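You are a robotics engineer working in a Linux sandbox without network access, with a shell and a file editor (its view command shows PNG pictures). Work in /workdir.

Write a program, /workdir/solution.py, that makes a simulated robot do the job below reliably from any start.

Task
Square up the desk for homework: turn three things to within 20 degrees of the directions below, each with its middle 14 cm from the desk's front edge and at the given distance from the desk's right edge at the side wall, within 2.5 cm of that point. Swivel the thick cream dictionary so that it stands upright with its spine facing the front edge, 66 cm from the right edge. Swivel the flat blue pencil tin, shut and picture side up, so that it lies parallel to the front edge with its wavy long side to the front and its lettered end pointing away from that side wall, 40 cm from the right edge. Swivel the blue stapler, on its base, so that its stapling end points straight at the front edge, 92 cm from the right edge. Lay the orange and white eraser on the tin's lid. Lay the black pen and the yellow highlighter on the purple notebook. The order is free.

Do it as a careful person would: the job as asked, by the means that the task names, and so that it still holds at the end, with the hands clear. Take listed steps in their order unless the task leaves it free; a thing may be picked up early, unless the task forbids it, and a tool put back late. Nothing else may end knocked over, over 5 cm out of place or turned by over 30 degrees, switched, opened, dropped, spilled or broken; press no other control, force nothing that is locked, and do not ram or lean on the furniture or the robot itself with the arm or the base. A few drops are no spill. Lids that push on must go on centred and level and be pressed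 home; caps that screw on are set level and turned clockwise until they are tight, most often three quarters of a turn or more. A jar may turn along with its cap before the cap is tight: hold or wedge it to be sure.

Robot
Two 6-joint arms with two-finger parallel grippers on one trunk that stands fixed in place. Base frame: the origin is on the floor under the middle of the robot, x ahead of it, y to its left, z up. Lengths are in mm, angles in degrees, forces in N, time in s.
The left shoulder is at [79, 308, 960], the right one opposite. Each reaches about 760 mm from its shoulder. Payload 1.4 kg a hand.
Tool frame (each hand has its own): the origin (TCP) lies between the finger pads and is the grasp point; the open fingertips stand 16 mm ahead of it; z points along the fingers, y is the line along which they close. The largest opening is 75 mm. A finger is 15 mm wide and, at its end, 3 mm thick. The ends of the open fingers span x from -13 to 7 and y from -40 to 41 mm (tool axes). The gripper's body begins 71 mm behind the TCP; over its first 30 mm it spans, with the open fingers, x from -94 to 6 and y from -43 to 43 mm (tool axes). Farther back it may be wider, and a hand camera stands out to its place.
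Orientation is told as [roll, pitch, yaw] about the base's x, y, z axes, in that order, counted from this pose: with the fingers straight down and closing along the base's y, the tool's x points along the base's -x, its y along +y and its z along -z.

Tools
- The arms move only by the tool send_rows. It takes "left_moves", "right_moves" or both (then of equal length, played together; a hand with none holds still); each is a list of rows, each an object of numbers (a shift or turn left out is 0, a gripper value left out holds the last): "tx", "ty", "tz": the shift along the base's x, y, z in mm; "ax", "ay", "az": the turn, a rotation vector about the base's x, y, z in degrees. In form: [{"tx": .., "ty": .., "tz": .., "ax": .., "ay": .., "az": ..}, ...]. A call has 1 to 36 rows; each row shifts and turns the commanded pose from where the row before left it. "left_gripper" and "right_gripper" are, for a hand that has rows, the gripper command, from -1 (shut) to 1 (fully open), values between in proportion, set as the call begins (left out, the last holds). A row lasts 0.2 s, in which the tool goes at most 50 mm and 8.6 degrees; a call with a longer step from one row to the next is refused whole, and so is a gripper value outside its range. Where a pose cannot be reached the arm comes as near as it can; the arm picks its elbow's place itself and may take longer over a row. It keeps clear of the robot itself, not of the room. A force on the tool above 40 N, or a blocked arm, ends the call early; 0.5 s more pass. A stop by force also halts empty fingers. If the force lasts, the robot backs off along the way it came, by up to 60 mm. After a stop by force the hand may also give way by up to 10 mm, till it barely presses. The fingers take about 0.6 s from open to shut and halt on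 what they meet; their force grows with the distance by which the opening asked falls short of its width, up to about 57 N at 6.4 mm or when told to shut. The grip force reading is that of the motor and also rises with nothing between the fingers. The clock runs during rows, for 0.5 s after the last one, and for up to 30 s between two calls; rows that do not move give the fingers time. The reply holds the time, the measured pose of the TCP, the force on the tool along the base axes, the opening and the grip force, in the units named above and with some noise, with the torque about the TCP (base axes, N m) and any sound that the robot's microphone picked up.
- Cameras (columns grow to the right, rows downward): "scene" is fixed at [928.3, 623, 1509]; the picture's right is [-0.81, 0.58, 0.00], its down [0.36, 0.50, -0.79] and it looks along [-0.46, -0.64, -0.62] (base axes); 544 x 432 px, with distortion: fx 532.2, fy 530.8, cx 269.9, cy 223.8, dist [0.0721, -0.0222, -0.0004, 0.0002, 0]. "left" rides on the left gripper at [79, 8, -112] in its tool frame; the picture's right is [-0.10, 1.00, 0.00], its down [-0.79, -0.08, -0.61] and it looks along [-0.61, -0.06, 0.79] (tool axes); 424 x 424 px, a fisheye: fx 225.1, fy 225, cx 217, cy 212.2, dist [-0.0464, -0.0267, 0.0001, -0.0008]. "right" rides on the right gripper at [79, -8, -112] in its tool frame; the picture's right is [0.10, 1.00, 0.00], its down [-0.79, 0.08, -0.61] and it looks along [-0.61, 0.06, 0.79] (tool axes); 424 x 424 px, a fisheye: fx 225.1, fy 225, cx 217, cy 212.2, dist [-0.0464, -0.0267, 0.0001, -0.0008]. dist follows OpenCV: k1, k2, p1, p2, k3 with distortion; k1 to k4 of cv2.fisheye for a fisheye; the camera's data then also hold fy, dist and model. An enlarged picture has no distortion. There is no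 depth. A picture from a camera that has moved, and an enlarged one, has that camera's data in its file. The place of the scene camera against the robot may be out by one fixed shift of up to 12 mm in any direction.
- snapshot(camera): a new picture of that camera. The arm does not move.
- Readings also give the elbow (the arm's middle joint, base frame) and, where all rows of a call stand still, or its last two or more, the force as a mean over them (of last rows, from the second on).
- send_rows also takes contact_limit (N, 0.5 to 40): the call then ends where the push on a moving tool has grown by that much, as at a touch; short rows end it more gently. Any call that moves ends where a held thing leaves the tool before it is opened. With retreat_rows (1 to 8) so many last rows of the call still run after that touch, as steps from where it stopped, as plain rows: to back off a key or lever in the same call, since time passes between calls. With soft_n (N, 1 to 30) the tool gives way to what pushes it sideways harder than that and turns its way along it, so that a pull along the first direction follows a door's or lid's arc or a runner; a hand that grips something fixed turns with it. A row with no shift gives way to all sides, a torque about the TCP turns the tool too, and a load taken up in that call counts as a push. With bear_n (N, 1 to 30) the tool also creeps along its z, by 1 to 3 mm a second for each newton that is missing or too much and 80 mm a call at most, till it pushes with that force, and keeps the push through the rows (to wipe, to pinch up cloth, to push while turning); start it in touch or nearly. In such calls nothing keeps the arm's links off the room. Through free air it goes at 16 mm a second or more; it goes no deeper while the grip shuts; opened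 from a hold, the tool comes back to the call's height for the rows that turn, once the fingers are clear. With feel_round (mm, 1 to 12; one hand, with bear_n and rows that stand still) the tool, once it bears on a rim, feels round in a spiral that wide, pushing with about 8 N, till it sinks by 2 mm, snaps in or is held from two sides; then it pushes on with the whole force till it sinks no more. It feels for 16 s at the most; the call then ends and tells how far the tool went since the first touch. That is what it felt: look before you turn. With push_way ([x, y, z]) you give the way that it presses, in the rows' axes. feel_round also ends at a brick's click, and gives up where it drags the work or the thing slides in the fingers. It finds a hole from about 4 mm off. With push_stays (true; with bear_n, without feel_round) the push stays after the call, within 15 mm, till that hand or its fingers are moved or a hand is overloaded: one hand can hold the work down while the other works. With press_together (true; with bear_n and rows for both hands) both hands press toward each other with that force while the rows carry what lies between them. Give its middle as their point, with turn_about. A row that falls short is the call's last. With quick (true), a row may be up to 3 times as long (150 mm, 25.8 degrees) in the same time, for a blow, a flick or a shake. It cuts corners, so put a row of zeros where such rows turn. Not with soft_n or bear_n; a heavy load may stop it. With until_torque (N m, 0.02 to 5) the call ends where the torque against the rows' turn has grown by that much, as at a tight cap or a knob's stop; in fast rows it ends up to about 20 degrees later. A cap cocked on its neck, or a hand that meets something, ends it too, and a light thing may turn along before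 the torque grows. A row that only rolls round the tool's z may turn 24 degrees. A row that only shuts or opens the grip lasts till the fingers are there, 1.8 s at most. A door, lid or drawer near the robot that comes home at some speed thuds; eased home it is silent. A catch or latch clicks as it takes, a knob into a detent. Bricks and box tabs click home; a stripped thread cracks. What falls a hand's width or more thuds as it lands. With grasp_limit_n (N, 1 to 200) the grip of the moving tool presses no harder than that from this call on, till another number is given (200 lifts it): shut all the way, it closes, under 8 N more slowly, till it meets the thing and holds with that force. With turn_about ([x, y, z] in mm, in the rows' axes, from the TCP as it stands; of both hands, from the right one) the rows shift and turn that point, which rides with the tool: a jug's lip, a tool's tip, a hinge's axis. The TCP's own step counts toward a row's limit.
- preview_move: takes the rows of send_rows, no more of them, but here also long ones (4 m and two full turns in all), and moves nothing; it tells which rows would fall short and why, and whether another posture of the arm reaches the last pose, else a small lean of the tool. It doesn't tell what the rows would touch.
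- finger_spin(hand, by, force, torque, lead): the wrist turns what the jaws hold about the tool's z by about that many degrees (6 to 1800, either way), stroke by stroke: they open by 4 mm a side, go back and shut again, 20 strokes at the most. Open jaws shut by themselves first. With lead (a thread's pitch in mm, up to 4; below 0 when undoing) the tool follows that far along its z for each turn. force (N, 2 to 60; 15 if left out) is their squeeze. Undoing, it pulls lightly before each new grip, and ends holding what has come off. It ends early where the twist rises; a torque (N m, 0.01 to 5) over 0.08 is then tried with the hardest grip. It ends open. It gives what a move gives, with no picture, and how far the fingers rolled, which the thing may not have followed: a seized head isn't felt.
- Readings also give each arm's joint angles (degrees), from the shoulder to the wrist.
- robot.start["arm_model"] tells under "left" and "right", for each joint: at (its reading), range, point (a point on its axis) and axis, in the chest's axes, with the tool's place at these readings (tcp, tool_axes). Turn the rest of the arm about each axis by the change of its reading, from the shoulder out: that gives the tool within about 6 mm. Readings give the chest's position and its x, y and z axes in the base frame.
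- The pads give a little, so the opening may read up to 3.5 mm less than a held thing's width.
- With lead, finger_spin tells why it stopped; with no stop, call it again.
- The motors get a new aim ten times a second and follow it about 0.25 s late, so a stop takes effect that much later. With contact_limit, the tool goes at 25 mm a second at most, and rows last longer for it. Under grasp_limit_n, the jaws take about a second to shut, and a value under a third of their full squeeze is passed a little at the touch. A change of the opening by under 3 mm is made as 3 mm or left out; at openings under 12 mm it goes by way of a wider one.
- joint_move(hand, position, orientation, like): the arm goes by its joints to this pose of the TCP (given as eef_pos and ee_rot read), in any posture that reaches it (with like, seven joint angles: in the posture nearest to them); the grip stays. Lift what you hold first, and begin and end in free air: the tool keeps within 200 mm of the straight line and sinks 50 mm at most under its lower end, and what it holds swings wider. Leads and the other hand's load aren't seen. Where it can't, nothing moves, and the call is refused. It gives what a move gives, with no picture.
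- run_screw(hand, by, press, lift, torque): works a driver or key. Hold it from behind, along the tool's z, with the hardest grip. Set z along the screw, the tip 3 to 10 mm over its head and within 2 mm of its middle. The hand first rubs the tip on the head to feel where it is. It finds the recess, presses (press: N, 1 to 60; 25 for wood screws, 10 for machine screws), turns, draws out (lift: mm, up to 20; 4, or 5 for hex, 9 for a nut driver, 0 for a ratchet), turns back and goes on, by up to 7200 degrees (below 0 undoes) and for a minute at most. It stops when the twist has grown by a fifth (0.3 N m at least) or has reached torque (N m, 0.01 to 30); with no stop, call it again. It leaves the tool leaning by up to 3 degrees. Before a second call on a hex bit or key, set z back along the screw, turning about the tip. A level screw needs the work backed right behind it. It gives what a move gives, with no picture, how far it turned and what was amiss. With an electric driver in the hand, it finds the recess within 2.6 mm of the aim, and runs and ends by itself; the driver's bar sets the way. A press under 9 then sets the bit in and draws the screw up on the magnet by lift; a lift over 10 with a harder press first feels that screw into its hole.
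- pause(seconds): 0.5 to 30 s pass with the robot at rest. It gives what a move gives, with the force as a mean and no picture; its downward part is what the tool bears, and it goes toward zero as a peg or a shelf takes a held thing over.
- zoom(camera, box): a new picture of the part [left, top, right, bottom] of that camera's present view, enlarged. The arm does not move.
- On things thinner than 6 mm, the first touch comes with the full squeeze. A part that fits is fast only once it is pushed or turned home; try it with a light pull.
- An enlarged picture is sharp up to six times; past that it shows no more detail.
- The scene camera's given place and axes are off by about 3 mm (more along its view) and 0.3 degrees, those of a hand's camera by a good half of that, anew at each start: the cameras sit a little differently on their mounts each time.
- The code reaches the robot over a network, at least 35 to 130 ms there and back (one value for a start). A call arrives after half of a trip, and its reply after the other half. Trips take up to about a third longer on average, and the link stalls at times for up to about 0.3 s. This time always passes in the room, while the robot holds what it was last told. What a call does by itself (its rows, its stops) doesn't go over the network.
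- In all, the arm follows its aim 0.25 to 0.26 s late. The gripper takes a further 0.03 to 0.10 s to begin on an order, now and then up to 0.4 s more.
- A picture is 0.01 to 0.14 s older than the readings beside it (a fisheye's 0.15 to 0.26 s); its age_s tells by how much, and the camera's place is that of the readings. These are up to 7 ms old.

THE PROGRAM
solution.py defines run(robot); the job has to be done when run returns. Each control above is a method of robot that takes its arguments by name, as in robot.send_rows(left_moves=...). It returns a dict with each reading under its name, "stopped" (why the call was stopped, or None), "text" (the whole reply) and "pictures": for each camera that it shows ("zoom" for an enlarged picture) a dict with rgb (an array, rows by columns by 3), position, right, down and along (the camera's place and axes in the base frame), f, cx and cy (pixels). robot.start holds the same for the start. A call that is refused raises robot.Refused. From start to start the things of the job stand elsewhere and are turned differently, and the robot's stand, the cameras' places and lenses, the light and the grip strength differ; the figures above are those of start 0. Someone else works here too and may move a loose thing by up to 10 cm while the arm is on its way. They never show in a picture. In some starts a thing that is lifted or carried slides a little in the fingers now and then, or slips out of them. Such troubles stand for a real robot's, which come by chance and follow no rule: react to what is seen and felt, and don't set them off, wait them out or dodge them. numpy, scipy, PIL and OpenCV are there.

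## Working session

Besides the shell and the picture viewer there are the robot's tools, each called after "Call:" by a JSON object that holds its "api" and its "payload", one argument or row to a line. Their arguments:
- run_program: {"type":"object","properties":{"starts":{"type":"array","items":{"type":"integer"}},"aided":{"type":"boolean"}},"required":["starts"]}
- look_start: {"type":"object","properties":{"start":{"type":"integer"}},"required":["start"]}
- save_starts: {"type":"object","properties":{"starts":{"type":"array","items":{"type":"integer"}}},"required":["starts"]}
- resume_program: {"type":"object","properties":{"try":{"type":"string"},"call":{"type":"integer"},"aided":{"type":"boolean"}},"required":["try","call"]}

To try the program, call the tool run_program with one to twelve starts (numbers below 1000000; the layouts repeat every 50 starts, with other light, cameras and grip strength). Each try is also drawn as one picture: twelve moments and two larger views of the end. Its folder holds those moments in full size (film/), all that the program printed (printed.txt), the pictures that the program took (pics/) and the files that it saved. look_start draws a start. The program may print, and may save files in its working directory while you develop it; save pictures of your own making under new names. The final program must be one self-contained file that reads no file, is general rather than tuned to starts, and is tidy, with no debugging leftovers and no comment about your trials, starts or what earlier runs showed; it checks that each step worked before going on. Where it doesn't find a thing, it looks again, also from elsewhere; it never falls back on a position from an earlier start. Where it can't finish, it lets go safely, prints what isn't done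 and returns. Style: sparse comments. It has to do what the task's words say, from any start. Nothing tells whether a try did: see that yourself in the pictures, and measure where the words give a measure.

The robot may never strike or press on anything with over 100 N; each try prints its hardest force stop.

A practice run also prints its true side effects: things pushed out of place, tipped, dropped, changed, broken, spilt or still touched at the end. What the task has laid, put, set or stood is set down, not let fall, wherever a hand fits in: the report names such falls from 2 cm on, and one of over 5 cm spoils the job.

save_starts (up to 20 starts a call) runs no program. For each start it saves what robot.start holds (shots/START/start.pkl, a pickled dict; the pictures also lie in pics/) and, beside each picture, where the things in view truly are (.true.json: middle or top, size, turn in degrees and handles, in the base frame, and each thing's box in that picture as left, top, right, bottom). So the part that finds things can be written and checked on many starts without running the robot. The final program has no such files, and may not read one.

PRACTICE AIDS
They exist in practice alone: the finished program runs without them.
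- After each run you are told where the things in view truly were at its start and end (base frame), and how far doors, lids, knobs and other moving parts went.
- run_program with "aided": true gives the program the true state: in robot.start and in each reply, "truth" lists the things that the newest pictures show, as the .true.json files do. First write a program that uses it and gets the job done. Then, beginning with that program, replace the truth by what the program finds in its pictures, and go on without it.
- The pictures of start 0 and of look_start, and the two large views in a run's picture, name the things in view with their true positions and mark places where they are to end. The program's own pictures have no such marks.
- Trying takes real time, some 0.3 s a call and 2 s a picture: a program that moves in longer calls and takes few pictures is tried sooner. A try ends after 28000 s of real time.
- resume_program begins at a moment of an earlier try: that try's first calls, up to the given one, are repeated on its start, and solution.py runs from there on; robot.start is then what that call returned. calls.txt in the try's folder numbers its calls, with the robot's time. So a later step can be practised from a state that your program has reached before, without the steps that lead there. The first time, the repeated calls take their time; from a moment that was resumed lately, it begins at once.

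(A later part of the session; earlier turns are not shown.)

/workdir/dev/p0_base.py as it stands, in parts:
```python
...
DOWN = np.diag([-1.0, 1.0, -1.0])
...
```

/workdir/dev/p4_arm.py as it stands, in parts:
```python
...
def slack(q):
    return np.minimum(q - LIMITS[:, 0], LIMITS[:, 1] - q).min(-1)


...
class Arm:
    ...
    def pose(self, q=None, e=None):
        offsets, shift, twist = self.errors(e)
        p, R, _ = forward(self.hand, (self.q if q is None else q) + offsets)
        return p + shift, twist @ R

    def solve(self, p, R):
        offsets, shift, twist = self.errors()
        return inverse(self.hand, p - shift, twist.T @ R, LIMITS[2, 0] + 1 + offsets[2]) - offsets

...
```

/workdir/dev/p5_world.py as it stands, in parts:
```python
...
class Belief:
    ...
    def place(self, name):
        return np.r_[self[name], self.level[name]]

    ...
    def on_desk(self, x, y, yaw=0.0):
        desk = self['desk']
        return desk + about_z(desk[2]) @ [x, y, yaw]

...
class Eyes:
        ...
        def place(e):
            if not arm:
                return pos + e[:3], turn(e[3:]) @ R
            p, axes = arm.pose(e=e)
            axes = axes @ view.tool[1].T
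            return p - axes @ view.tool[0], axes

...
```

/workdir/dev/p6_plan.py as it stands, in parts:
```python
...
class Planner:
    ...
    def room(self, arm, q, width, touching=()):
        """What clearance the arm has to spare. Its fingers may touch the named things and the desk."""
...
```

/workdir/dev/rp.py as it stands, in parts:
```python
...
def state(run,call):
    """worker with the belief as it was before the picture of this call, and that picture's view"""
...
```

```bash
cd /workdir && cat dev/p6_plan.py dev/p4_arm.py
```

```text
# ---------------------------------------------------------------- planning
# A place is x, y, yaw and the height above the desk; a grasp is the tool's pose in the thing's frame.

# Where the fingertips may go (along, across and up the thing; the first is best), by how much their closing
# may swivel it, their opening and force, and how high the thing is carried. What is not lifted slides,
# with so many newtons of its weight taken off the desk.
Grip = namedtuple('Grip', 'along across height skew opening force lift relief', defaults=(0, 0))
SKEWS = (0, -12, 12, -24, 24)
GRIPS = {
    'pen': Grip((0, -25, 25), (0, -3, 3), (0,), SKEWS, 27, 25, 15),
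    'highlighter': Grip((0, -20, 20), (0, -4, 4), (0,), SKEWS, 36, 25, 15),
    'eraser': Grip((0,), (0, -4, 4), (0,), SKEWS, 41, 25, 15),
    'tin': Grip((-60, 25, 70), (2,), (5,), (0,), 75, 25),
    'stapler': Grip((20, -10, -35, 50, -55), (0,), (4,), SKEWS, 75, 25),
    'book': Grip((0, -12, 12, -24, 24, -40, 40), (0,), (175, 150), (0,), 75, 200, relief=5.5),
}
CLEAR = 12
Plan = namedtuple('Plan', 'name arm grasp skew route cost frees', defaults=(None,))


def grid(*axes):
    return np.stack(np.meshgrid(*axes, indexing='ij'), -1).reshape(-1, len(axes)).astype(float)


def raised(places, by):
    return places + np.multiply.outer(by, [0, 0, 0, 1])


def depth(name, grasp):
    """How far the fingertips reach below the thing's top."""
    return SHAPES[name].size[2] - (grasp[0] + grasp[1] @ TIP)[..., 2]


def spread(points, places):
    """Points of a thing's own frame at each of the places."""
    at = np.stack([places[..., 0], places[..., 1], DESK_Z + places[..., 3]], -1)
    return points @ np.swapaxes(about_z(places[..., 2]), -1, -2) + at[..., None, :]


def tool_at(grasp, places):
    return spread(grasp[0][..., None, :], places)[..., 0, :], about_z(places[..., 2]) @ grasp[1]


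def skewed(name, grasp, skew, place):
    """The thing's place once fingers that stand askew to it have closed."""
    z, tip = grasp[1][..., 2], grasp[0] + grasp[1] @ TIP
    top = tip + z * (depth(name, grasp) / np.minimum(z[..., 2], -0.5))[..., None]
    pivot = np.where(np.abs(top[..., :1]) < SHAPES[name].size[0] / 2, (tip + top) / 2, tip)
    moved = ((about_z(place[2]) - about_z(place[2] + skew)) @ pivot[..., None])[..., 0]
    return place + np.stack([moved[..., 0], moved[..., 1], skew, 0 * skew], -1)


def hover(arm, p, R):
    """A pose to look from: higher than this one and nearer to the shoulder."""
    return p + 45 * UP + 30 * unit((SHOULDER * [1, SIDES[arm.hand], 1] - p) * [1, 1, 0]), R


def grasps(name):
    """Tool positions and axes, skews and costs."""
    grip, book = GRIPS[name], name == 'book'
    options = grid(grip.along, grip.across, grip.height, (0, 180), np.arange(-10, 86 if book else 61, 5), grip.skew)
    flip, lean, skew = options[:, 3:].T
    R = about_z(flip) @ Rotation.from_rotvec(np.outer(lean, [0, -1, 0]), degrees=True).as_matrix() @ DOWN
    cost = np.abs(options - options[0]) @ [0.07 if book or grip.lift else 0.006, 0.3, 0.02, 0, 0, 0.15]
    return options[:, :3] - R @ TIP, R, skew, cost + ((lean - 15) / (45 if book else 25)) ** 2


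def footprint(name):
    x, y, _ = SHAPES[name].body[-1]
    points = grid(np.linspace(-x, x, int(x / 5) + 2), np.linspace(-y, y, int(y / 5) + 2), [1])
    if name == 'tin':
        points = points[[cv2.pointPolygonTest(np.float32(TIN_LID), tuple(p[:2]), True) > -4 for p in points]]
    return points


def gaps(points, boxes):
    best = np.full(points.shape[:-1], 500.0)
    for pose, z, corners in boxes:
        local = relative(points, pose, z)
        best = np.minimum(best, np.linalg.norm(local - np.clip(local, corners[0], corners[-1]), axis=-1))
    return best


class Planner:
    """daring is by how many mm the fingers may pass things closer than usual; failures vary the choice of grasp."""

    def __init__(self, belief, arms):
        self.belief, self.arms, self.rng = belief, arms, np.random.default_rng(0)
        self.daring, self.failures = 0, dict.fromkeys(THINGS, 0)

    def opening(self, name):
        return min(75, max(GRIPS[name].opening - 1.5 * self.daring, SHAPES[name].size[1] + 8))

    def boxes(self, names):
        return [(self.belief[name], self.belief.level[name], SHAPES[name].body) for name in names]

    def obstacles(self, without=()):
        desk = self.belief['desk']
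        wall, back = box(-2000, 2000, -500, 0, -800, 2000), box(STRIP[0] + 10, 900, 0, 1400, 0, 120)
        trunk = box(-50, 150, -400, 400, 0, 120)
        return self.boxes(name for name in THINGS if name in self.belief.level and name not in without) + [
            (desk, 0, wall), (desk, 0, back), (np.zeros(3), 0, trunk)]

    def room(self, arm, q, width, touching=()):
        """What clearance the arm has to spare. Its fingers may touch the named things and the desk."""
        centres, radii = arm.balls(q, width)
        gap = gaps(centres, self.obstacles(touching))
        near = self.boxes(touching) + [(self.belief['desk'], 0, box(0, 900, 0, 1400, -40, 0))]
        first = FINGERS if touching else 0
        gap[..., first:] = np.minimum(gap[..., first:], gaps(centres[..., first:, :], near))
        other = next(a for a in self.arms.values() if a is not arm)
        rest, sizes = other.balls(other.home, 75)
        for centre, size in zip(rest[sizes > 25], sizes[sizes > 25]):
            gap = np.minimum(gap, np.linalg.norm(centres - centre, axis=-1) - size - 15)
        return (gap - radii - np.where(np.arange(len(radii)) < FINGERS, 2 - self.daring, 7)).min(-1)

    def strain(self, arm, name, p, R, touching):
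        """What it costs to have the tool there, infinite where the arm cannot, and the joint angles."""
        q = arm.solve(p, R)
        free = slack(q)
        cost, ok = np.full(free.shape, np.inf), free > 4
        room = self.room(arm, q[ok], self.opening(name), touching)
        cost[ok] = np.where(room > 0, 3 * ramp(-free[ok], -24, -4) ** 2 + 4 * ramp(-room, -22, 0) ** 2, np.inf)
        return cost, q

    def visits(self, arm, name, grasp, places, base):
        """Strain for each grasp at each place, with the way down to it."""
        grasp, touching = (grasp[0][:, None], grasp[1][:, None]), self.touching(name, base)
        p, R = tool_at(grasp, places)
        cost, q = self.strain(arm, name, p, R, touching)
        ok = np.isfinite(cost)
        above = (p + (depth(name, grasp)[..., None] + CLEAR) * UP)[ok], R[ok]
        cost[ok] += 0.2 * sum(self.strain(arm, name, *pose, touching)[0] for pose in (above, hover(arm, *above)))
        return cost, q

    def touching(self, name, base):
        return {name, *self.belief.riders(name), base or name}

    def clear(self, name, places):
        return gaps(spread(footprint(name), places), self.obstacles([name, *self.belief.riders(name)])).min(-1)

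    def goals(self, name, within):
        """The places where the thing may end, and their costs."""
        belief = self.belief
        if name in SWIVEL:
            off = grid(*[np.arange(-18, 19, 6)] * 2, (0, -7, 7), [0])
            off = off[np.hypot(off[:, 0], off[:, 1]) <= within]
            places, cost = np.r_[belief.on_desk(*SWIVEL[name]), 0] + off, 2 * ((off / 7) ** 2).sum(1)
            gap = self.clear(name, places)
            return places[gap > 4], (cost + 3 * ramp(-gap, -12, -4))[gap > 4]
        base, lane = SHAPES[LAY[name]], 25 if LAY[name] == 'notebook' else 0
        lanes = np.unique([-lane, lane, -1.7 * lane, 1.7 * lane])
        along, side, yaw = grid((0, -20, 20, -40, 40), lanes, np.arange(0, 360, 15)).T
        local = np.c_[(about_z(yaw) @ np.c_[along, side, 0 * side][..., None])[:, :2, 0], yaw, 0 * yaw + base.size[2]]
        margin = (base.body[-1, :2] - np.abs(spread(SHAPES[name].body, local)[..., :2])).min((1, 2))
        askew = np.sin(np.radians(2 * yaw)) ** 2
        cost = 3 * ramp(-margin, -22, 0) + (along / 30) ** 2 + (np.abs(side) - lane) / 15 + askew / 2
        pose = belief[LAY[name]]
        places = np.c_[placed(local[:, :3] * [1, 1, 0], pose)[:, :2], yaw + pose[2], local[:, 3]]
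        others = self.obstacles([name, LAY[name]])
        ok = (margin > -6) & (gaps(spread(footprint(name), places), others).min(-1) > 12)
        return places[ok], cost[ok]

    def stops(self, name):
        """Free places on the desk near the thing."""
        start = self.belief.place(name) * [1, 1, 1, 0]
        off = grid(*[np.arange(-160, 161, 40)] * 2, (0, -25, 25, -50, 50, -90, 90), [0])
        places = start + off
        inside = relative(spread(SHAPES[name].body, places), self.belief['desk'])[..., 0].min(-1) > 10
        ok = inside & (self.clear(name, places) > 20) & (np.abs(off).sum(1) > 0)
        return places[ok], np.linalg.norm(off, axis=1)[ok] / 60

    def route(self, arm, name, grasp, start, goal, base):
        """Places through which the thing can go, close to the desk, or None."""
        goal = np.r_[goal[:2], start[2] + wrap(goal[2] - start[2]), goal[3]]
        touching = self.touching(name, base) | self.touching(name, self.belief.base_of(name))
        lift, t = GRIPS[name].lift, np.linspace(0, 1, 25)[:, None]
        ends = raised(np.array([start, goal]) * [1, 1, 1, 0], max(start[3], goal[3]))
        need = np.clip(self.clear(name, ends).min() - 1, np.where(np.abs(t[:, 0] - 0.5) < 0.36, 0.5, -1), 6)
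        floor = max(self.belief.level[name], goal[3])
        bends = grid(*[np.arange(-120, 121, 40)] * 2, np.array([0, -0.5, 0.5]) * (goal[2] - start[2]), [0])
        bends = bends[np.argsort(np.linalg.norm(bends, axis=1), kind='stable')]
        for batch in np.split(bends, [1, 20, 70]):
            for height in [floor + lift] + [SHAPES['tin'].size[2] + lift] * (name in LAY):
                routes = start + t * (goal - start) + np.sin(np.pi * t) * batch[:, None]
                routes[..., 3] = height
                on_desk = relative(spread(np.zeros((1, 3)), routes), self.belief['desk'])[..., 0, 0]
                stays_on = on_desk.min(1) > min(30, on_desk[0, 0] - 1)
                routes = routes[stays_on & (self.clear(name, routes) > need).all(1)]
                cost, q = self.strain(arm, name, *tool_at(grasp, routes), touching)
                ok = np.isfinite(cost).all(1) & (np.abs(np.diff(q, axis=1)).max((1, 2), initial=0) < 40)
                if ok.any():
                    return np.r_[[start], routes[np.argmax(ok)], [goal]]
        return None

    def plans(self, name, places, costs, base=None, held=None):
        """Ways to bring the thing to one of the places with one grasp, the best first."""
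        place, options = self.belief.place(name), []
        for arm in [held.arm] if held else self.arms.values():
            if held:
                (p, R), skew, cost, first = (a[None] for a in held.grasp), np.zeros(1), np.zeros(1), arm.q[None, None]
            else:
                p, R, skew, cost = grasps(name)
                starts = skewed(name, (p, R), skew, place)
                extra, first = self.visits(arm, name, (p, R), starts[:, None], self.belief.base_of(name))
                cost = cost + extra[:, 0] + max(0, self.failures[name] - 1) * 2 * self.rng.random(len(cost))
                cost[(skew != 0) & (self.clear(name, starts) < 10 - self.daring)] = np.inf
                count = len(GRIPS[name].skew)
                best = np.arange(0, len(cost), count) + cost.reshape(-1, count).argmin(1)
                best = best[np.isfinite(cost[best])]
                p, R, skew, cost, first = (a[best] for a in (p, R, skew, cost, first))
            extra, last = self.visits(arm, name, (p, R), places, base)
            travel = np.abs(last - first).max(-1, initial=0)
            total = np.where(travel < 170, cost[:, None] + costs + extra + travel / 90, np.inf)
            best = [np.unravel_index(i, total.shape) for i in np.argsort(total, None)[:400]]
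            options += [(total[g, k], arm, (p[g], R[g]), skew[g], k) for g, k in best if np.isfinite(total[g, k])]
        tried = []
        for cost, arm, grasp, skew, k in sorted(options, key=lambda option: option[0]):
            key = np.r_[places[k], grasp[0], 100 * grasp[1][:, 0], 100 * SIDES[arm.hand]]
            if len(tried) < 12 and all(np.abs(key - old).max() > 24 for old in tried):
                tried.append(key)
                start = skewed(name, grasp, skew, place)
                route = self.route(arm, name, grasp, start, places[k], base)
                lookout = arm.solve(*hover(arm, *tool_at(grasp, raised(start, depth(name, grasp) + CLEAR))))
                if route is not None and (held or self.way(arm, arm.home, lookout, 75) is not None):
                    yield Plan(name, arm, grasp, skew, route, cost)

    def direct(self, name, within=9, held=None):
        return next(self.plans(name, *self.goals(name, within), LAY.get(name), held), None)

    def halfway(self, name, within=9):
        """A move to a place from which a second grasp can finish the job."""
        goals, costs = self.goals(name, within)
        places, way = self.stops(name)
        onward = np.full(len(places), np.inf)
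        p, R, skew, cost = grasps(name)
        p, R, cost = (a[skew == 0] for a in (p, R, cost))
        for arm in self.arms.values():
            end = cost + (self.visits(arm, name, (p, R), goals, LAY.get(name))[0] + costs).min(1, initial=np.inf)
            ok = np.isfinite(end)
            extra = self.visits(arm, name, (p[ok], R[ok]), places, None)[0]
            onward = np.minimum(onward, (end[ok, None] + extra).min(0, initial=np.inf))
        ok = np.isfinite(onward)
        return next((plan for plan in self.plans(name, places[ok], (way + onward)[ok])
                     if self.supposing(name, plan.route[-1], name, within)), None)

    def supposing(self, name, place, job, within=18):
        """Whether the job could be done with the named thing at that place."""
        belief = self.belief
        x, level = belief.x.copy(), dict(belief.level)
        belief.move(name, place)
        try:
            return self.direct(job, within) is not None
        finally:
            belief.x, belief.level = x, level

    def make_room(self, job, names):
        """A move of one of the named things that frees the way for the job."""
        for name in names:
            if name not in (job, LAY.get(job)) and self.supposing(name, np.array([-2000.0, 0, 0, 0]), job):
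                places, cost = self.stops(name)
                ends = [self.belief[job]] + ([self.belief.on_desk(*SWIVEL[job])] if job in SWIVEL else [])
                gap = gaps(spread(footprint(name), places), [(pose, 0, SHAPES[job].body) for pose in ends]).min(-1)
                for plan in self.plans(name, places, cost + 10 * ramp(-gap, -110, -20)):
                    if self.supposing(name, plan.route[-1], job):
                        return plan._replace(frees=job)
        return None

    def way(self, arm, start, goal, width):
        """Joint angles that take the empty hand from start to goal through free air, or None."""
        nodes = [start, goal, arm.home]
        for p, R in (arm.pose(start), arm.pose(goal)):
            inward = unit((SHOULDER * [1, SIDES[arm.hand], 1] - p) * [1, 1, 0])
            lifted = np.array([p + up * UP + back * inward for up, back in grid((50, 130, 220, 300), (0, 80, 170))])
            nodes += list(arm.solve(lifted, np.broadcast_to(R, (len(lifted), 3, 3))))
        regular = len(nodes)
        for end in (start, goal):
            near = end + self.rng.normal(0, 1, (200, 6)) * np.linspace(4, 20, 200)[:, None]
            nodes += list(near[(slack(near) > 5) & (self.room(arm, near, width) > 15)][::3][:20])
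        nodes, t = np.array(nodes), np.linspace(0, 1, 24)[:, None]
        nodes[2:] = np.clip(nodes[2:], LIMITS[:, 0] + 5, LIMITS[:, 1] - 5)
        need = min(3.0, self.room(arm, nodes[:2], width).min() - 3)
        for count in (2, regular, len(nodes)):
            i, j = np.triu_indices(count, 1)
            room = self.room(arm, nodes[i, None] + t * (nodes[j] - nodes[i])[:, None], width)
            crowding = ramp(-room, -30, 0).mean(1)
            length = (np.abs(nodes[j] - nodes[i]) @ [3, 3, 3, 1, 1, 0.5] + 10) * (1 + 6 * crowding)
            graph = np.zeros((count, count))
            graph[i, j] = np.where(room.min(1) > need, length, 0)
            _, before = shortest_path(graph, directed=False, indices=1, return_predecessors=True)
            if before[0] >= 0 and (count > 2 or room.min() > min(20.0, room[0, 0] - 2, room[0, -1] - 2)):
                visited = [0]
                while visited[-1] != 1:
                    visited.append(before[visited[-1]])
                return nodes[visited]
        return None


# ---------------------------------------------------------------- arms

SIDES = {'right': 1.0, 'left': -1.0}
PARKED = {'right': 8.0, 'left': -25.0}
LIMITS = np.array([(-148, 173), (-88, 118), (26, 175), (-88, 88), (2, 178), (-118, 118)], float)
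SHOULDER = np.array([60.0, -300.0, 960.0])
UPPER, FORE, WRIST, BEND = 264.0, 252.3, 74.0, np.radians(13.77)
WRIST_TO_TCP = np.array([44.3, 0.0, 166.3])
TIP = np.array([0.0, 0.0, 16.0])
PLAY = np.array([0.2, 0.62, 0.52, 0.42, 0.38, 0.33])
DROOP = np.array([0.1, 0.17, -0.08, 0.08, 0.05, 0.07])
STIFFNESS = np.array([80, 80, 80, 10, 10, 10], float)
# Balls that fill the hand: x, y, z in the tool frame and radius. Those of a finger count y from its pad.
FINGER_BALLS = np.array([(-1, 1.5, 13.5, 3.5), (-9, 3, 4, 5), (1, 3, 4, 5), (-16, 6, -9, 8), (-2, 6, -9, 8),
                         (-24, 10, -28, 13), (-6, 10, -28, 13), (-26, 14, -58, 25)])
HAND_BALLS = np.array([(-70, -25, -97, 27), (-70, 25, -97, 27), (-18, -25, -97, 27), (-18, 25, -97, 27),
                       (-44, -55, -92, 25), (-44, 55, -92, 25), (-44, 0, -135, 42), (35, 0, -125, 22),
                       (84, 0, -120, 28)])
FINGERS = 2 * len(FINGER_BALLS)


def arm_axes(heading):
    out = np.stack([np.cos(heading), np.sin(heading), 0 * heading], -1)
    return out, np.cross(UP, out), lambda pitch: np.sin(pitch)[..., None] * out + np.cos(pitch)[..., None] * UP


def forward(hand, q):
    """Tool position and axes, and the joints from the shoulder to the wrist."""
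    q, mirror = np.radians(np.moveaxis(q, -1, 0)), np.array([1, SIDES[hand], 1])
    out, across, ray = arm_axes(q[0])
    last = ray(q[1] + q[2] + q[3])
    links = [SHOULDER + 20 * out, UPPER * ray(q[1]), FORE * ray(q[1] + q[2] - BEND), WRIST * last]
    joints = np.cumsum(np.stack(links, -2), -2) * mirror
    z = np.sin(q[4])[..., None] * last + np.cos(q[4])[..., None] * across
    x = np.cross(across, last)
    x = np.cos(q[5])[..., None] * x + np.sin(q[5])[..., None] * np.cross(z, x)
    R = np.stack([x * mirror, np.cross(z * mirror, x * mirror), z * mirror], -1)
    return joints[..., 3, :] + R @ WRIST_TO_TCP, R, joints


def inverse(hand, p, R, straightest):
    """Joint angles for a tool pose. A pose out of reach is drawn in, at its height, till the elbow is at that angle."""
    mirror = np.array([1, SIDES[hand], 1])
    x, z, w = R[..., 0] * mirror, R[..., 2] * mirror, (p - R @ WRIST_TO_TCP) * mirror - SHOULDER
    heading = np.arctan2(w[..., 1], w[..., 0])
    out, across, ray = arm_axes(heading)
    pitch = np.arctan2((z * out).sum(-1), z[..., 2]) % (2 * np.pi)
    normal = np.cross(across, ray(pitch))
    r, h = (w * out).sum(-1) - 20 - WRIST * np.sin(pitch), w[..., 2] - WRIST * np.cos(pitch)
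    reach = UPPER ** 2 + FORE ** 2 + 2 * UPPER * FORE * np.cos(np.radians(straightest) - BEND)
    r = np.minimum(r, np.sqrt(np.maximum(reach - h * h, 0)))
    elbow = np.arccos(np.clip((r * r + h * h - UPPER ** 2 - FORE ** 2) / (2 * UPPER * FORE), -1, 1))
    lift = np.arctan2(r, h) - np.arctan2(FORE * np.sin(elbow), UPPER + FORE * np.cos(elbow))
    return np.degrees(np.stack([heading, lift, elbow + BEND, pitch - lift - elbow - BEND,
                                np.arccos(np.clip((z * across).sum(-1), -1, 1)),
                                np.arctan2((x * np.cross(z, normal)).sum(-1), (x * normal).sum(-1))], -1))


def slack(q):
    return np.minimum(q - LIMITS[:, 0], LIMITS[:, 1] - q).min(-1)


def balls(hand, q, width):
    """Centres and radii of balls that fill the fingers, the hand and the arm."""
    p, R, joints = forward(hand, q)
    own = np.concatenate([(FINGER_BALLS + [0, width / 2, 0, 0]) * [1, s, 1, 1] for s in (-1, 1)] + [HAND_BALLS])
    _, elbow, knuckle, wrist = np.moveaxis(joints, -2, 0)
    across = unit(np.cross(UP, elbow - knuckle))
    motor = wrist + 55 * np.cross(across, wrist - knuckle) / WRIST
    arm = [(wrist, 42), (motor, 38), (knuckle, 45), (elbow, 55)]
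    arm += [(knuckle + t * (elbow - knuckle), 45) for t in (0.25, 0.5, 0.75)]
    centres = np.concatenate([p[..., None, :] + own[:, :3] @ np.swapaxes(R, -1, -2),
                              np.stack([c for c, _ in arm], -2)], -2)
    return centres, np.r_[own[:, 3], [r for _, r in arm]]


class Stopped(Exception):
    pass


class Arm:
    """One arm. q are its joint readings; p and R are where the belief says that the tool truly is."""

    def __init__(self, robot, hand, belief):
        self.robot, self.hand, self.belief = robot, hand, belief
        self.read(robot.start)
        self.home = np.r_[min(self.q[0], PARKED[hand]), self.q[1:5], min(self.q[5], PARKED[hand])]
        self.aim, self.asked, self.sag, self.load = forward(hand, self.q)[:2], self.width, -DROOP, 0.0

    def read(self, reply):
        self.q = np.delete(np.array(reply[self.hand + '_joint angles'], float), 2)
        self.width, self.reply = reply[self.hand + '_gripper_width'], reply

    def anchor(self):
        """Set the commanded pose, from which rows count, to the measured one."""
        position, orientation, like = (self.reply[self.hand + key] for key in ('_eef_pos', '_ee_rot', '_joint angles'))
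        self.aim = forward(self.hand, self.q)[:2]
        with suppress(self.robot.Refused):
            self.read(self.robot.joint_move(hand=self.hand, position=position, orientation=orientation, like=like))

    def errors(self, e=None):
        """Joint offsets, shift and turn between the readings and the truth."""
        e = self.belief[self.hand] if e is None else e
        drift = forward(self.hand, self.home + e[:6])[0] - forward(self.hand, self.home)[0]
        return e[:6], e[6:9] + e[9:12] - drift, turn(e[12:])

    def pose(self, q=None, e=None):
        offsets, shift, twist = self.errors(e)
        p, R, _ = forward(self.hand, (self.q if q is None else q) + offsets)
        return p + shift, twist @ R

    def solve(self, p, R):
        offsets, shift, twist = self.errors()
        return inverse(self.hand, p - shift, twist.T @ R, LIMITS[2, 0] + 1 + offsets[2]) - offsets

    def balls(self, q=None, width=None):
        offsets, shift, _ = self.errors()
        centres, radii = balls(self.hand, (self.q if q is None else q) + offsets, width or self.width)
        return centres + shift, radii

    def send(self, rows, width=None, **options):
        if width is not None:
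            self.asked = width
            options[self.hand + '_gripper'] = float(np.clip(width / 37.5 - 1, -1, 1))
        for k in range(0, len(rows), 36):
            moves = [dict(zip(('tx', 'ty', 'tz', 'ax', 'ay', 'az'), map(float, row))) for row in rows[k:k + 36]]
            try:
                reply = self.robot.send_rows(**{self.hand + '_moves': moves}, **options)
            except self.robot.Refused as refusal:
                reply = {**self.robot.pause(seconds=0.5), 'stopped': str(refusal)}
            self.read(reply)
            if reply['stopped'] or 'out of reach' in reply['text']:
                self.anchor()
                raise Stopped(reply['stopped'] or 'a pose was out of reach')

    def grip(self, width, force=200):
        self.send(np.zeros((4 if width else 7, 6)), width, grasp_limit_n=force)

    def levers(self, q):
        """The lever in metres that a weight in the hand has about each joint."""
        turned = forward(self.hand, q[..., None, :] + np.degrees(1e-3) * np.eye(6))[0]
        return turned[..., 2] - forward(self.hand, q)[0][..., 2:]

    def through(self, way, pace=32.0):
        """Evenly paced joint angles along a chain of them."""
        p = forward(self.hand, way)[0]
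        swing = np.abs(np.diff(way, axis=0)) @ [6, 5, 4, 3, 3, 4] / 1.5
        steps = np.maximum(np.linalg.norm(np.diff(p, axis=0), axis=1), swing)
        run = np.r_[0, np.cumsum(steps + 1e-6)]
        marks = np.linspace(0, run[-1], 2 + int(run[-1] / pace))[1:]
        return np.stack([np.interp(marks, run, joint) for joint in way.T], 1)

    def follow(self, path, width=None, free=True, load=None):
        """Go through the joint angles, aiming ahead by the joints' play and by what the load bends them."""
        way = np.clip(np.diff(np.r_[[self.q], path], axis=0) / 0.04, -1, 1)
        share = ramp(np.arange(len(path)), -1, min(len(path), 4) - 1)[:, None]
        loads = self.load + share * (0 if load is None else load - self.load)
        aims = path + PLAY * way + self.sag + np.degrees(loads * self.levers(path) / STIFFNESS)
        aims = np.clip(aims, LIMITS[:, 0], LIMITS[:, 1])
        self.load, rows = loads[-1, 0], []
        for p, R in zip(*forward(self.hand, aims)[:2]):
            step = np.r_[p - self.aim[0], turn_of(R @ self.aim[1].T)]
            n = 1 + int(max(np.linalg.norm(step[:3]) / 45, np.linalg.norm(step[3:]) / 8))
            rows += [step / n] * n
            self.aim = p, R
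        self.send(rows + [np.zeros(6)], width)
        (meant, axes, _), (p, R, _) = forward(self.hand, path[-1]), forward(self.hand, self.q)
        if free and (np.linalg.norm(p - meant) > 18 or np.linalg.norm(turn_of(R @ axes.T)) > 3.5):
            self.anchor()
        elif free:
            self.sag = np.clip(self.sag + 0.6 * np.abs(way[-1]) * np.clip(path[-1] - self.q, -1, 1), -1.5, 1.5)

    def bear(self, load):
        """Take up that many newtons of a held thing's weight, on the spot."""
        if load != self.load:
            self.follow(np.tile(self.q, (4, 1)), free=False, load=load)

    def settle(self, p, R):
        """Correct the tool's pose, most exactly along the line on which the fingers close."""
        for _ in range(3):
            now, axes = self.pose()
            if (np.abs((now - p) @ R) < [4, 1, 4]).all() and np.linalg.norm(turn_of(axes @ R.T)) < 1.2:
                break
            self.follow(self.solve(p, R)[None])

    def line(self, p, R, pace=15.0, free=True):
        now, axes = self.pose()
        spin = turn_of(R @ axes.T)
        n = 1 + int(max(np.linalg.norm(p - now), 4 * np.linalg.norm(spin)) / pace)
        t = np.arange(1, n + 1)[:, None] / n
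        self.follow(self.solve(now + t * (p - now), np.array([turn(v) for v in t * spin]) @ axes), free=free)
```

```bash
cd /workdir && cat dev/p0_base.py dev/devtail.py dev/build.sh dev/rp.py dev/t29.py dev/brief.sh; ls runs/026_start30 runs/026_start37
```

```text
"""Square up the desk: swivel the dictionary, tin and stapler into place and lay the small things on top."""
from collections import namedtuple
from contextlib import suppress
from itertools import chain

import cv2
import numpy as np
from scipy.sparse.csgraph import shortest_path
from scipy.spatial import ConvexHull
from scipy.spatial.transform import Rotation

DESK_Z = 780.0
UP = np.array([0.0, 0.0, 1.0])
DOWN = np.diag([-1.0, 1.0, -1.0])


# ---------------------------------------------------------------- geometry

def turn(v):
    return cv2.Rodrigues(np.radians(np.asarray(v, float)))[0]


def turn_of(R):
    return Rotation.from_matrix(R).as_rotvec(degrees=True)


def about_z(a):
    c, s = np.cos(np.radians(a)), np.sin(np.radians(a))
    o = np.zeros_like(c)
    return np.stack([c, -s, o, s, c, o, o, o, o + 1], -1).reshape(*o.shape, 3, 3)


def wrap(a, period=360.0):
    return (a + period / 2) % period - period / 2


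def unit(v):
    return v / (np.linalg.norm(v, axis=-1, keepdims=True) + 1e-9)


def box(x0, x1, y0, y1, z0, z1):
    return np.array([(x, y, z) for x in (x0, x1) for y in (y0, y1) for z in (z0, z1)], float)


def rod(half, radius, sides):
    a = (np.arange(sides) + 0.5) * 2 * np.pi / sides
    r = radius / np.cos(np.pi / sides)
    return np.array([(x, r * np.sin(t), radius - r * np.cos(t)) for x in (-half, half) for t in a])


def flat(outline, z):
    return np.c_[np.array(outline, float), np.full(len(outline), float(z))]


def placed(points, pose, z=0.0):
    return points @ about_z(pose[2]).T + [pose[0], pose[1], DESK_Z + z]


def relative(points, pose, z=0.0):
    return (points - np.array([pose[0], pose[1], DESK_Z + z])) @ about_z(pose[2])


def faces(points):
    return np.unique(ConvexHull(points).equations.round(4), axis=0)


def along_edges(starts, ends, step):
    """Points about step apart on the given segments, with their directions."""
    length = np.linalg.norm(ends - starts, axis=1)
    total = np.cumsum(length)
    n = max(2, int(total[-1] / step))
    s = (np.arange(n) + 0.5) * total[-1] / n
    i = np.searchsorted(total, s)
    way = unit(ends - starts)[i]
    return ends[i] - way * (total[i] - s)[:, None], way


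def blocked(eye, points, planes, grow=0.0):
    """Which of the lines from eye to the points pass through a convex body."""
    n, room = planes[:, :3], grow - planes[:, 3] - planes[:, :3] @ eye
    rate = (points - eye) @ n.T
    t = room / np.where(np.abs(rate) < 1e-9, 1e-9, rate)
    enter = np.where(rate < 0, t, 0.0).max(-1)
    leave = np.where(rate >= 0, t, 1.0).min(-1)
    return np.maximum(enter, 0.0) < np.minimum(leave, 1.0)


# ---- development only
import pickle, time, traceback
np.set_printoptions(suppress=True, linewidth=200, precision=1)
_N={'book':'book','blue pencil tin':'tin','stapler':'stapler','eraser':'eraser','pen':'pen','highlighter':'highlighter','notebook':'notebook'}
class Spy:
    def __init__(s, robot):
        s.r, s.start, s.Refused, s.log, s.truth = robot, robot.start, robot.Refused, [('start', {}, robot.start)], {}
        s.note(robot.start)
    def note(s, r):
        for t in r.get('truth') or []:
            if t['name'] in _N:
                n=_N[t['name']]; v=np.array([*t['centre'],t['yaw']+(90 if n in('book','notebook') else 0)],float)
                if n in s.truth and (np.abs(v-s.truth[n])[:3].max()>1.5): T('      TRUTH',n,s.truth[n],'->',v)
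                s.truth[n]=v
    def __getattr__(s, name):
        def call(**kw):
            r = getattr(s.r, name)(**kw); s.log.append((name, kw, r)); s.note(r)
            if r.get('stopped'): T('   STOPPED', r['stopped'])
            for line in r.get('text','').split('\n'):
                if 'sound' in line or 'heard' in line: T('   ', line[:150])
            return r
        return call
_trace=None; _spy=None; _views=[]
def T(*a): print(len(_spy.log)-1 if _spy else 0, *a, file=_trace, flush=True)
def _wrap(cls, name, before=None, after=None):
    f=getattr(cls,name)
    def g(self,*a,**k):
        if before: before(self,*a,**k)
        r=f(self,*a,**k)
        if after: after(self,r,*a,**k)
        return r
    setattr(cls,name,g)
def _plan(w,p):
    if p is None: T('PLAN none', w.undone()); return
    T('PLAN',p.name,p.arm.hand,'lean',round(np.degrees(np.arccos(-p.grasp[1][2,2]))),'tip',p.grasp[0]+p.grasp[1]@TIP,'skew',p.skew,'DARING'*(w.planner.daring//4),'cost',round(p.cost,1),p.route[0],'->',p.route[-1])
def _study(e,r,view,fresh=()):
    if r[1]: T('  GONE',r[1])
    b=e.belief; M=b.marks()
    for m in M: m.measure(view,M,4)
    T('  look',view.camera,' '.join(f'{m.name[:3]}{"*"*(m.name in fresh)}:{m.support:.2f}/{m.count}' for m in M if m.count>=6),'LOST '+str([n for n in THINGS if n not in b.level]) if len(b.level)<8 else '',
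      *[b.place(n) for n in fresh[:1] if n in b.level], 'dz %.1f'%(e.arms[view.camera].pose()[0][2]-DESK_Z) if view.tool else '')
    _views.append((len(_spy.log)-1,view.camera,view.pos,view.R,{n:b.place(n) for n in b.level},b.held,b.x.copy(),b.P.astype(np.float32),dict(b.sure),list(fresh)))
def _follow(a,r,path,*x,**k):
    d=forward(a.hand,a.q)[0]-forward(a.hand,path[-1])[0]; rep=_spy.log[-1][2]
    T('    move',a.hand[0],len(path),'err',d,'dq',a.q-path[-1],'F',np.array(rep[a.hand+'_force']).round(),'w',a.width,'load %.1f'%a.load if a.load else '')
_wrap(Arm,'anchor',after=lambda a,r: T('  STOPPED anchor',a.hand,a.reply[a.hand+'_eef_pos'],a.aim[0],a.reply[a.hand+'_force'])); _wrap(Worker,'choose',after=_plan); _wrap(Eyes,'study',after=_study); _wrap(Arm,'follow',after=_follow)
_wrap(Arm,'grip',after=lambda a,r,*x,**k: T('    grip',x,a.width,_spy.log[-1][2][a.hand+'_finger_force']))
_run = run; _print = print
def run(robot):
    global _trace,_spy
    _trace=open('trace.txt','w'); _spy = Spy(robot); t = time.process_time()
    try: _run(_spy)
    except Exception: T(traceback.format_exc()); raise
    finally:
        print('calls', len(_spy.log), 'pics', sum(n in ('zoom', 'snapshot') for n, _, _ in _spy.log), 'cpu', round(time.process_time() - t))
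        pickle.dump((_spy.log,_views), open('log.pkl', 'wb'))
#!/bin/sh
cd /workdir/dev; cat p0_base.py p1_shapes.py p2_view.py p3_find.py p4_arm.py p5_world.py p6_plan.py p7_work.py > ../solution.py
[ "$1" = final ] || cat devtail.py >> ../solution.py
from vis import *
import sys
class R0:
    def __init__(s,st): s.start=st
def state(run,call):
    """worker with the belief as it was before the picture of this call, and that picture's view"""
    log,views=pickle.load(open(run+'/log.pkl','rb'))
    w=Worker(R0(log[0][2])); b=w.belief
    v=[v for v in views if v[0]<call][-1]
    b.x=v[6].copy(); b.level={n:p[3] for n,p in v[4].items()}; b.held=v[5]
    if len(v)>7: b.P=v[7].astype(float); b.sure=dict(v[8])
    else:
        b.P=b.P*0.05; b.sure={n:3 for n in b.level}
    wv=w.eyes.open('scene',w.eyes.pictures['scene']); w.eyes.seam=(placed(np.array([170.0,0,0]),b['desk'])-wv.pos)@wv.R
    for n,kw,r in log[:call+1]:
        for a in w.arms.values():
            if a.hand+'_joint angles' in r: a.read(r)
    n,kw,r=log[call]; view=None
    if n in('zoom','snapshot'): view=w.eyes.open(kw['camera'],r['pictures']['zoom' if n=='zoom' else kw['camera']])
    return w,view,log,views
def after(run,call,k=2):
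    """the picture of this call with the marks as they were believed after it"""
    w,view,log,views=state(run,call); v=[v for v in views if v[0]==call][-1]; view.pos,view.R=v[2],v[3]
    return draw(view,[Mark(n,p[:3],p[3]) for n,p in v[4].items()],k)
if __name__=='__main__':
    calls=[int(a) for a in sys.argv[2:]]
    cv2.imwrite('../v/m.png',tile([after(sys.argv[1],c,2 if len(calls)<3 else 1) for c in calls],min(3,len(calls))))
from rp import *
np.set_printoptions(suppress=True,precision=1,linewidth=200)
w,view,log,views=state(sys.argv[1],int(sys.argv[2])); b=w.belief; P=w.planner
for n in b.level: print(n,b.place(n))
for name in sys.argv[3:]:
    for within in (9,18): print(name,'goals',within,len(P.goals(name,within)[0]))
    print('stops',len(P.stops(name)[0]))
    for arm in w.arms.values():
        p,R,skew,cost=grasps(name); starts=skewed(name,(p,R),skew,b.place(name))
        extra,_=P.visits(arm,name,(p,R),starts[:,None],b.base_of(name))
        tp,tR=tool_at((p,R),starts); q=arm.solve(tp,tR); ok=slack(q)>4
        room=P.room(arm,q[ok],GRIPS[name].opening,P.touching(name,b.base_of(name)))
        print(arm.hand,'reach',ok.sum(),'room>0',(room>0).sum(),'best room',room.max(initial=-99).round(1),'visit ok',np.isfinite(extra).sum(),'skew ok',(np.isfinite(extra[:,0])&((skew==0)|(P.clear(name,starts)>10))).sum())
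    for f in (P.direct,P.halfway):
        pl=f(name,18); print(f.__name__,pl and (pl.arm.hand,pl.cost,pl.route[-1]))
import time; t=time.time(); pl=w.choose(); print('choose',pl and (pl.name,pl.arm.hand,pl.cost,pl.skew,pl.route[-1]),P.daring,time.time()-t)
#!/bin/sh
# plans, grips, stops, losses and truth changes outside of holds
for d in "$@"; do echo "== $d"; awk '
/ grip \(0/ {hold=1} / grip \([1-9]/ {hold=0}
/PLAN|INJECT|STOPPED|GONE|LOST|Traceback|Error|sound|heard/ {print; next}
/TRUTH/ {if(!hold) print; next}
/ grip \(0/ {print}' $d/trace.txt | sed 's/  */ /g; s/ skew 0.0//; s/\. / /g; s/\.\]/]/g' | cut -c1-170; done
runs/026_start30:
calls.txt
film
film.png
log.pkl
pics
printed.txt
solution.py
trace.txt

runs/026_start37:
calls.txt
film
film.png
log.pkl
pics
printed.txt
solution.py
trace.txt
```

```bash
cd /workdir/dev && cat > t32.py <<'E'
from rp import *
np.set_printoptions(suppress=True,precision=1,linewidth=200)
w,view,log,views=state(sys.argv[1],int(sys.argv[2])); b=w.belief; P=w.planner
for n in b.level: print(n,b.place(n))
for hand, y in (('right', 480), ('right', 220), ('left', 700), ('left', 1000)):
    arm=w.arms[hand]
    q = arm.solve(np.r_[b.on_desk(20, y)[:2], 1050], DOWN)
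    print(hand,y,q,slack(q),P.room(arm,q,75), arm.pose(q)[0])
E
OMP_NUM_THREADS=1 python t32.py ../runs/026_start30 12; cat ../runs/026_start30/printed.txt; sh brief.sh ../runs/026_start30 | grep -v LOST | head -40; grep -c LOST ../runs/026_start30/trace.txt; cat p2_view.py
```

```text
Not done: eraser
calls 138 pics 66 cpu 46
== ../runs/026_start30
11 PLAN highlighter right lean 25 tip [0 0 0] cost 0.9 [ 404.3 -280.4 79.7 0 ] -> [ 600.3 -469.8 -0.9 13 ]
19 TRUTH highlighter [ 405 -269 788 -100] -> [ 403 -268 789 -9]
19 grip (0, 25) 16.3 24.9
33 PLAN pen right lean 20 tip [0 0 0] cost 1.9 [ 425.5 -438.9 128.9 0 ] -> [ 600.9 -403.7 179 13 ]
40 grip (0, 25) 8.9 25.1
53 PLAN tin right lean 10 tip [25 2 5] cost 1.2 [ 528.5 -189.1 320.2 0 ] -> [ 510.1 -207.6 270.1 0 ]
63 grip (0, 25) 66.2 24.9
73 PLAN book right lean 50 tip [ 0 0 175] cost 2.6 [469.9 130 45.2 0 ] -> [509.5 52.7 0.1 0 ]
82 grip (0, 200) 51.8 51.0
97 PLAN stapler left lean 20 tip [20 0 4] cost 0.7 [564.7 305.4 310.1 0 ] -> [510.2 312.6 360 0 ]
100 TRUTH stapler [565 313 796 -50] -> [583 373 796 -30]
109 PLAN stapler left lean 20 tip [-10 0 4] cost 0.6 [583 365.7 329.6 0 ] -> [510.7 312.6 360 0 ]
117 grip (0, 25) 37.4 25.8
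129 PLAN none ['eraser']
137 PLAN none ['eraser']
68


# ---------------------------------------------------------------- pictures

def white_balance(rgb):
    px = rgb.reshape(-1, 3).astype(np.float32)
    px = px[px.mean(1) > np.percentile(px.mean(1), 55)]
    return 1 / np.median(px / px.mean(1, keepdims=True), axis=0)


class View:
    """A picture with its camera. tool: the gripper's pose in that camera's frame; screens: balls that hide things."""

    def __init__(self, picture, gain, tool=None, width=75.0):
        self.rgb = picture['rgb'].astype(np.float32) * gain.astype(np.float32)
        self.size = np.array(self.rgb.shape[1::-1])
        self.f = np.array([picture['f'], picture.get('fy', picture['f'])])
        self.c = np.array([picture['cx'], picture['cy']])
        self.model, self.dist = picture.get('model'), picture.get('dist')
        u, _, v = np.linalg.svd(np.stack([picture['right'], picture['down'], picture['along']], 1))
        self.pos, self.R = np.array(picture['position'], float), u @ v
        self.tool = tool
        self.gripper = gripper_planes(width) if tool else []
        self.screens = np.zeros((0, 4))
        self.maps = {}

    def pixels(self, q):
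        if self.model == 'fisheye':
            r = np.hypot(q[..., 0], q[..., 1]) + 1e-9
            t = np.minimum(np.arctan2(r, q[..., 2]), 1.3)
            n = q[..., :2] * (t * np.polyval([*self.dist[::-1], 1], t * t) / r)[..., None]
        else:
            n = q[..., :2] / np.maximum(q[..., 2:], 1.0)
            if self.model:
                k1, k2, p1, p2, k3 = self.dist
                x, y = n[..., 0], n[..., 1]
                r2 = np.minimum(x * x + y * y, 1.5)
                n = n * np.polyval([k3, k2, k1, 1], r2)[..., None] + np.stack(
                    [2 * p1 * x * y + p2 * (r2 + 2 * x * x), p1 * (r2 + 2 * y * y) + 2 * p2 * x * y], -1)
        return n * self.f + self.c

    def project(self, points):
        return self.pixels((points - self.pos) @ self.R)

    def shows(self, points, uv=None):
        uv = self.project(points) if uv is None else uv
        ok = ((uv > 3) & (uv < self.size - 4)).all(-1)
        if self.model == 'fisheye':
            ok &= np.linalg.norm(uv - self.c, axis=-1) < 216
        if len(self.screens):
            rays, to = unit(points - self.pos), self.screens[:, :3] - self.pos
            far = np.linalg.norm(to, axis=1)
            ok &= (rays @ to.T < np.sqrt(np.maximum(far ** 2 - self.screens[:, 3] ** 2, 0))).all(-1)
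        if self.tool:
            at, axes = self.tool
            eye, points = -at @ axes, ((points - self.pos) @ self.R - at) @ axes
            for planes in self.gripper:
                ok &= ~blocked(eye, points, planes, 2.5)
        return ok

    def cue(self, name):
        """Channels that rise inside a thing of that colour and are level on anything grey."""
        if name not in self.maps:
            r, g, b = np.moveaxis(cv2.GaussianBlur(self.rgb, (0, 0), 0.7), -1, 0)
            self.maps[name] = {
                'light': lambda: np.maximum(np.maximum(r, g), b) + 12,
                'yellow': lambda: np.minimum(r, g) - b,
                'orange': lambda: r - (g + b) / 2,
                'purple': lambda: (r + b) / 2 - g,
                'blue': lambda: np.maximum(b - r, 0.7 * (r - g)),
                'dark': lambda: -self.cue('light'),
                'any': lambda: np.stack([(r + g + b) / 3, r + g - 2 * b], -1),
            }[name]()
        return self.maps[name]

    def likeness(self, name):
        """0 to 1: how much each pixel has that colour."""
        key = name + '?'
        if key not in self.maps:
            r, g, b = np.moveaxis(cv2.GaussianBlur(self.rgb, (0, 0), 0.8), -1, 0) / self.cue('light')
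            self.maps[key] = {
                'yellow': lambda: ramp(np.minimum(r, g) - b, 0.2, 0.4) * ramp(g - r, -0.25, -0.12),
                'orange': lambda: ramp(r - b, 0.3, 0.48) * ramp(r - g, 0.18, 0.3) * ramp(g - b, 0.03, 0.14),
                'purple': lambda: ramp(np.minimum(r, b) - g, 0.04, 0.13) * ramp(b - r, -0.05, 0.05),
                'blue': lambda: ramp(b - r, 0.3, 0.45) * ramp(g - r, -0.05, 0.05),
                'cream': lambda: ramp(r + g - 2 * b, 0.08, 0.2) * ramp(b - g, -0.4, -0.3) * ramp(g - r, -0.25, -0.15),
                'gaudy': lambda: ramp(np.maximum(b - r, r - g), 0.25, 0.42),
            }[name]()
        return self.maps[key]


def ramp(v, low, high):
    return np.clip((v - low) / (high - low), 0, 1).astype(np.float32)


def sample(image, uv):
    uv = np.asarray(uv, np.float32)
    if uv.ndim == 2:
        return sample(image, uv[None])[0]
    return cv2.remap(image, uv[..., 0], uv[..., 1], cv2.INTER_LINEAR, borderMode=cv2.BORDER_REPLICATE)


def find_edges(view, cue, uv, normals, reach):
    """How far along each normal the picture's edge lies, and how distinct it is (0 to 1)."""
    t = np.arange(-reach - 2, reach + 3, dtype=float)
    tangents = normals[:, ::-1] * [1, -1]
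    line = uv[:, None] + t[None, :, None] * normals[:, None]
    image = view.cue(cue)
    profile = sum(sample(image, line + k * tangents[:, None]) for k in (-1.3, 0, 1.3)) / 3
    light = sample(view.cue('light'), line)
    light = np.maximum(light[:, :-2], light[:, 2:])
    fall = profile[:, :-2] - profile[:, 2:]
    fall = np.linalg.norm(fall, axis=-1) * 1.8 if cue == 'any' else np.maximum(fall, 0)
    strength = fall / light
    mid = fall[:, 1:-1]
    score = np.where((mid >= fall[:, :-2]) & (mid >= fall[:, 2:]), np.sqrt(strength[:, 1:-1]), 0)
    if reach > 4 and cue not in ('any', 'dark'):
        like = sample(view.likeness('gaudy' if cue == 'blue' else cue), np.concatenate(
            [line[:, 2:-2] + k * normals[:, None] for k in (-2.5, 3, 7)]))
        inside, outside, beyond = np.split(like, 3)
        score = score * (0.1 + inside) * (1.1 - np.maximum(outside, beyond))
    score = score * np.exp(-(t[2:-2] / reach) ** 2)
    rows, i = np.arange(len(uv)), score.argmax(1)
    a, b, c = (fall[rows, i + k] for k in range(3))
    offset = t[i + 2] + np.clip((a - c) / np.minimum(2 * (a - 2 * b + c), -1e-6), -0.6, 0.6)
    return offset, ramp(strength[rows, i + 1], 0.035, 0.11) * (score[rows, i] > 0)


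class Mark:
    """A thing as one picture sees it."""

    def __init__(self, name, pose, z=0.0):
        self.name, self.shape, self.pose, self.z = name, SHAPES[name], np.array(pose, float), z
        self.count, self.seen, self.support = 0, 0.0, 0.0

    def worth(self):
        return self.support * (1 + self.seen)

    def covers(self, points, inset=0.0):
        return (np.abs(relative(points, self.pose)[..., :2]) < self.shape.body[-1, :2] - inset).all(-1)

    def hides(self, view, points, grow=2.0):
        if self.name == 'desk':
            return np.zeros(points.shape[:-1], bool)
        return blocked(relative(view.pos, self.pose, self.z), relative(points, self.pose, self.z),
                       self.shape.planes, grow)

    def measure(self, view, others, reach):
        eye = relative(view.pos, self.pose, self.z)
        points, ways = self.shape.contour(eye, 2.0)
        world = placed(points, self.pose, self.z)
        uv = view.project(world)
        run = np.cumsum(np.minimum(np.linalg.norm(np.diff(uv, axis=0, prepend=uv[:1]), axis=1), 4.0)) // 4
        keep = np.diff(run, prepend=-1) > 0
        points, ways, world, uv = points[keep], ways[keep], world[keep], uv[keep]
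        ok = view.shows(world, uv)
        for other in others:
            if other is not self and (other.z + other.shape.size[2] > self.z + self.shape.level + 1):
                ok &= ~other.hides(view, world)
        self.count, self.seen, self.support = int(ok.sum()), ok.mean(), 0.0
        if self.count < 6:
            return None
        step = view.project(placed(points + ways, self.pose, self.z))[ok] - uv[ok]
        normals = unit(step)[:, ::-1] * [-1, 1]
        offset, weight = find_edges(view, self.shape.cue, uv[ok], normals, reach)
        self.support = float(np.mean(weight * np.exp(-(offset / 2.2) ** 2)))
        return points[ok], uv[ok] + offset[:, None] * normals, normals, weight


def fit(view, marks, prior, reaches, bystanders=(), start=None):
    """Move the camera and the marks until their contours lie on the picture's edges.
    The unknowns are the camera's shift and turn, then x, y and yaw of each mark; prior is their covariance.
    Returns their change and their new covariance."""
    pos, R, poses = view.pos, view.R, [m.pose.copy() for m in marks]
    stiffness = np.linalg.inv(prior)

    def apply(x):
        view.pos, view.R = pos + x[:3], turn(x[3:6]) @ R
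        for k, m in enumerate(marks):
            m.pose = poses[k] + x[6 + 3 * k:9 + 3 * k]

    x, H = np.zeros(len(prior)) if start is None else start, stiffness
    apply(x)
    for reach in reaches:
        found = [m.measure(view, [*marks, *bystanders], reach) for m in marks]
        for scale in (0.6, 0.35, 0.25):
            H, g = stiffness.copy(), -stiffness @ x
            for k, (m, edges) in enumerate(zip(marks, found)):
                if edges is None:
                    continue
                points, target, normals, weight = edges
                world = placed(points, m.pose, m.z)
                uv = view.project(world)
                slope = np.stack([((view.project(world + 0.1 * e) - uv) * normals).sum(1) * 10 for e in np.eye(3)], 1)
                spin = np.radians(np.cross(world - view.pos, slope))
                swivel = np.radians(np.cross(world - [*m.pose[:2], 0], slope))[:, 2:]
                J = np.c_[-slope, -spin, slope[:, :2], swivel]
                miss = ((target - uv) * normals).sum(1)
                noise = 0.6 ** 2 + (0.5 * np.linalg.norm(slope, axis=1)) ** 2
                w = weight / (1 + miss ** 2 / (noise + (scale * reach) ** 2)) ** 2
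                w = w / (noise + (0.15 * reach) ** 2) / (1 + len(w) / 40)
                i = np.r_[0:6, 6 + 3 * k:9 + 3 * k]
                H[np.ix_(i, i)] += (J.T * w) @ J
                g[i] += J.T @ (w * miss)
            x = x + np.linalg.solve(H, g)
            apply(x)
    for m in marks:
        m.measure(view, [*marks, *bystanders], 4)
    return x, np.linalg.inv(H)Traceback (most recent call last):
  File "/workdir/dev/t32.py", line 3, in <module>
    w,view,log,views=state(sys.argv[1],int(sys.argv[2])); b=w.belief; P=w.planner
                     ~~~~~^^^^^^^^^^^^^^^^^^^^^^^^^^^^^^
  File "/workdir/dev/rp.py", line 8, in state
    w=Worker(R0(log[0][2])); b=w.belief
  File "<string>", line 1316, in __init__
AttributeError: 'R0' object has no attribute 'Refused'
```

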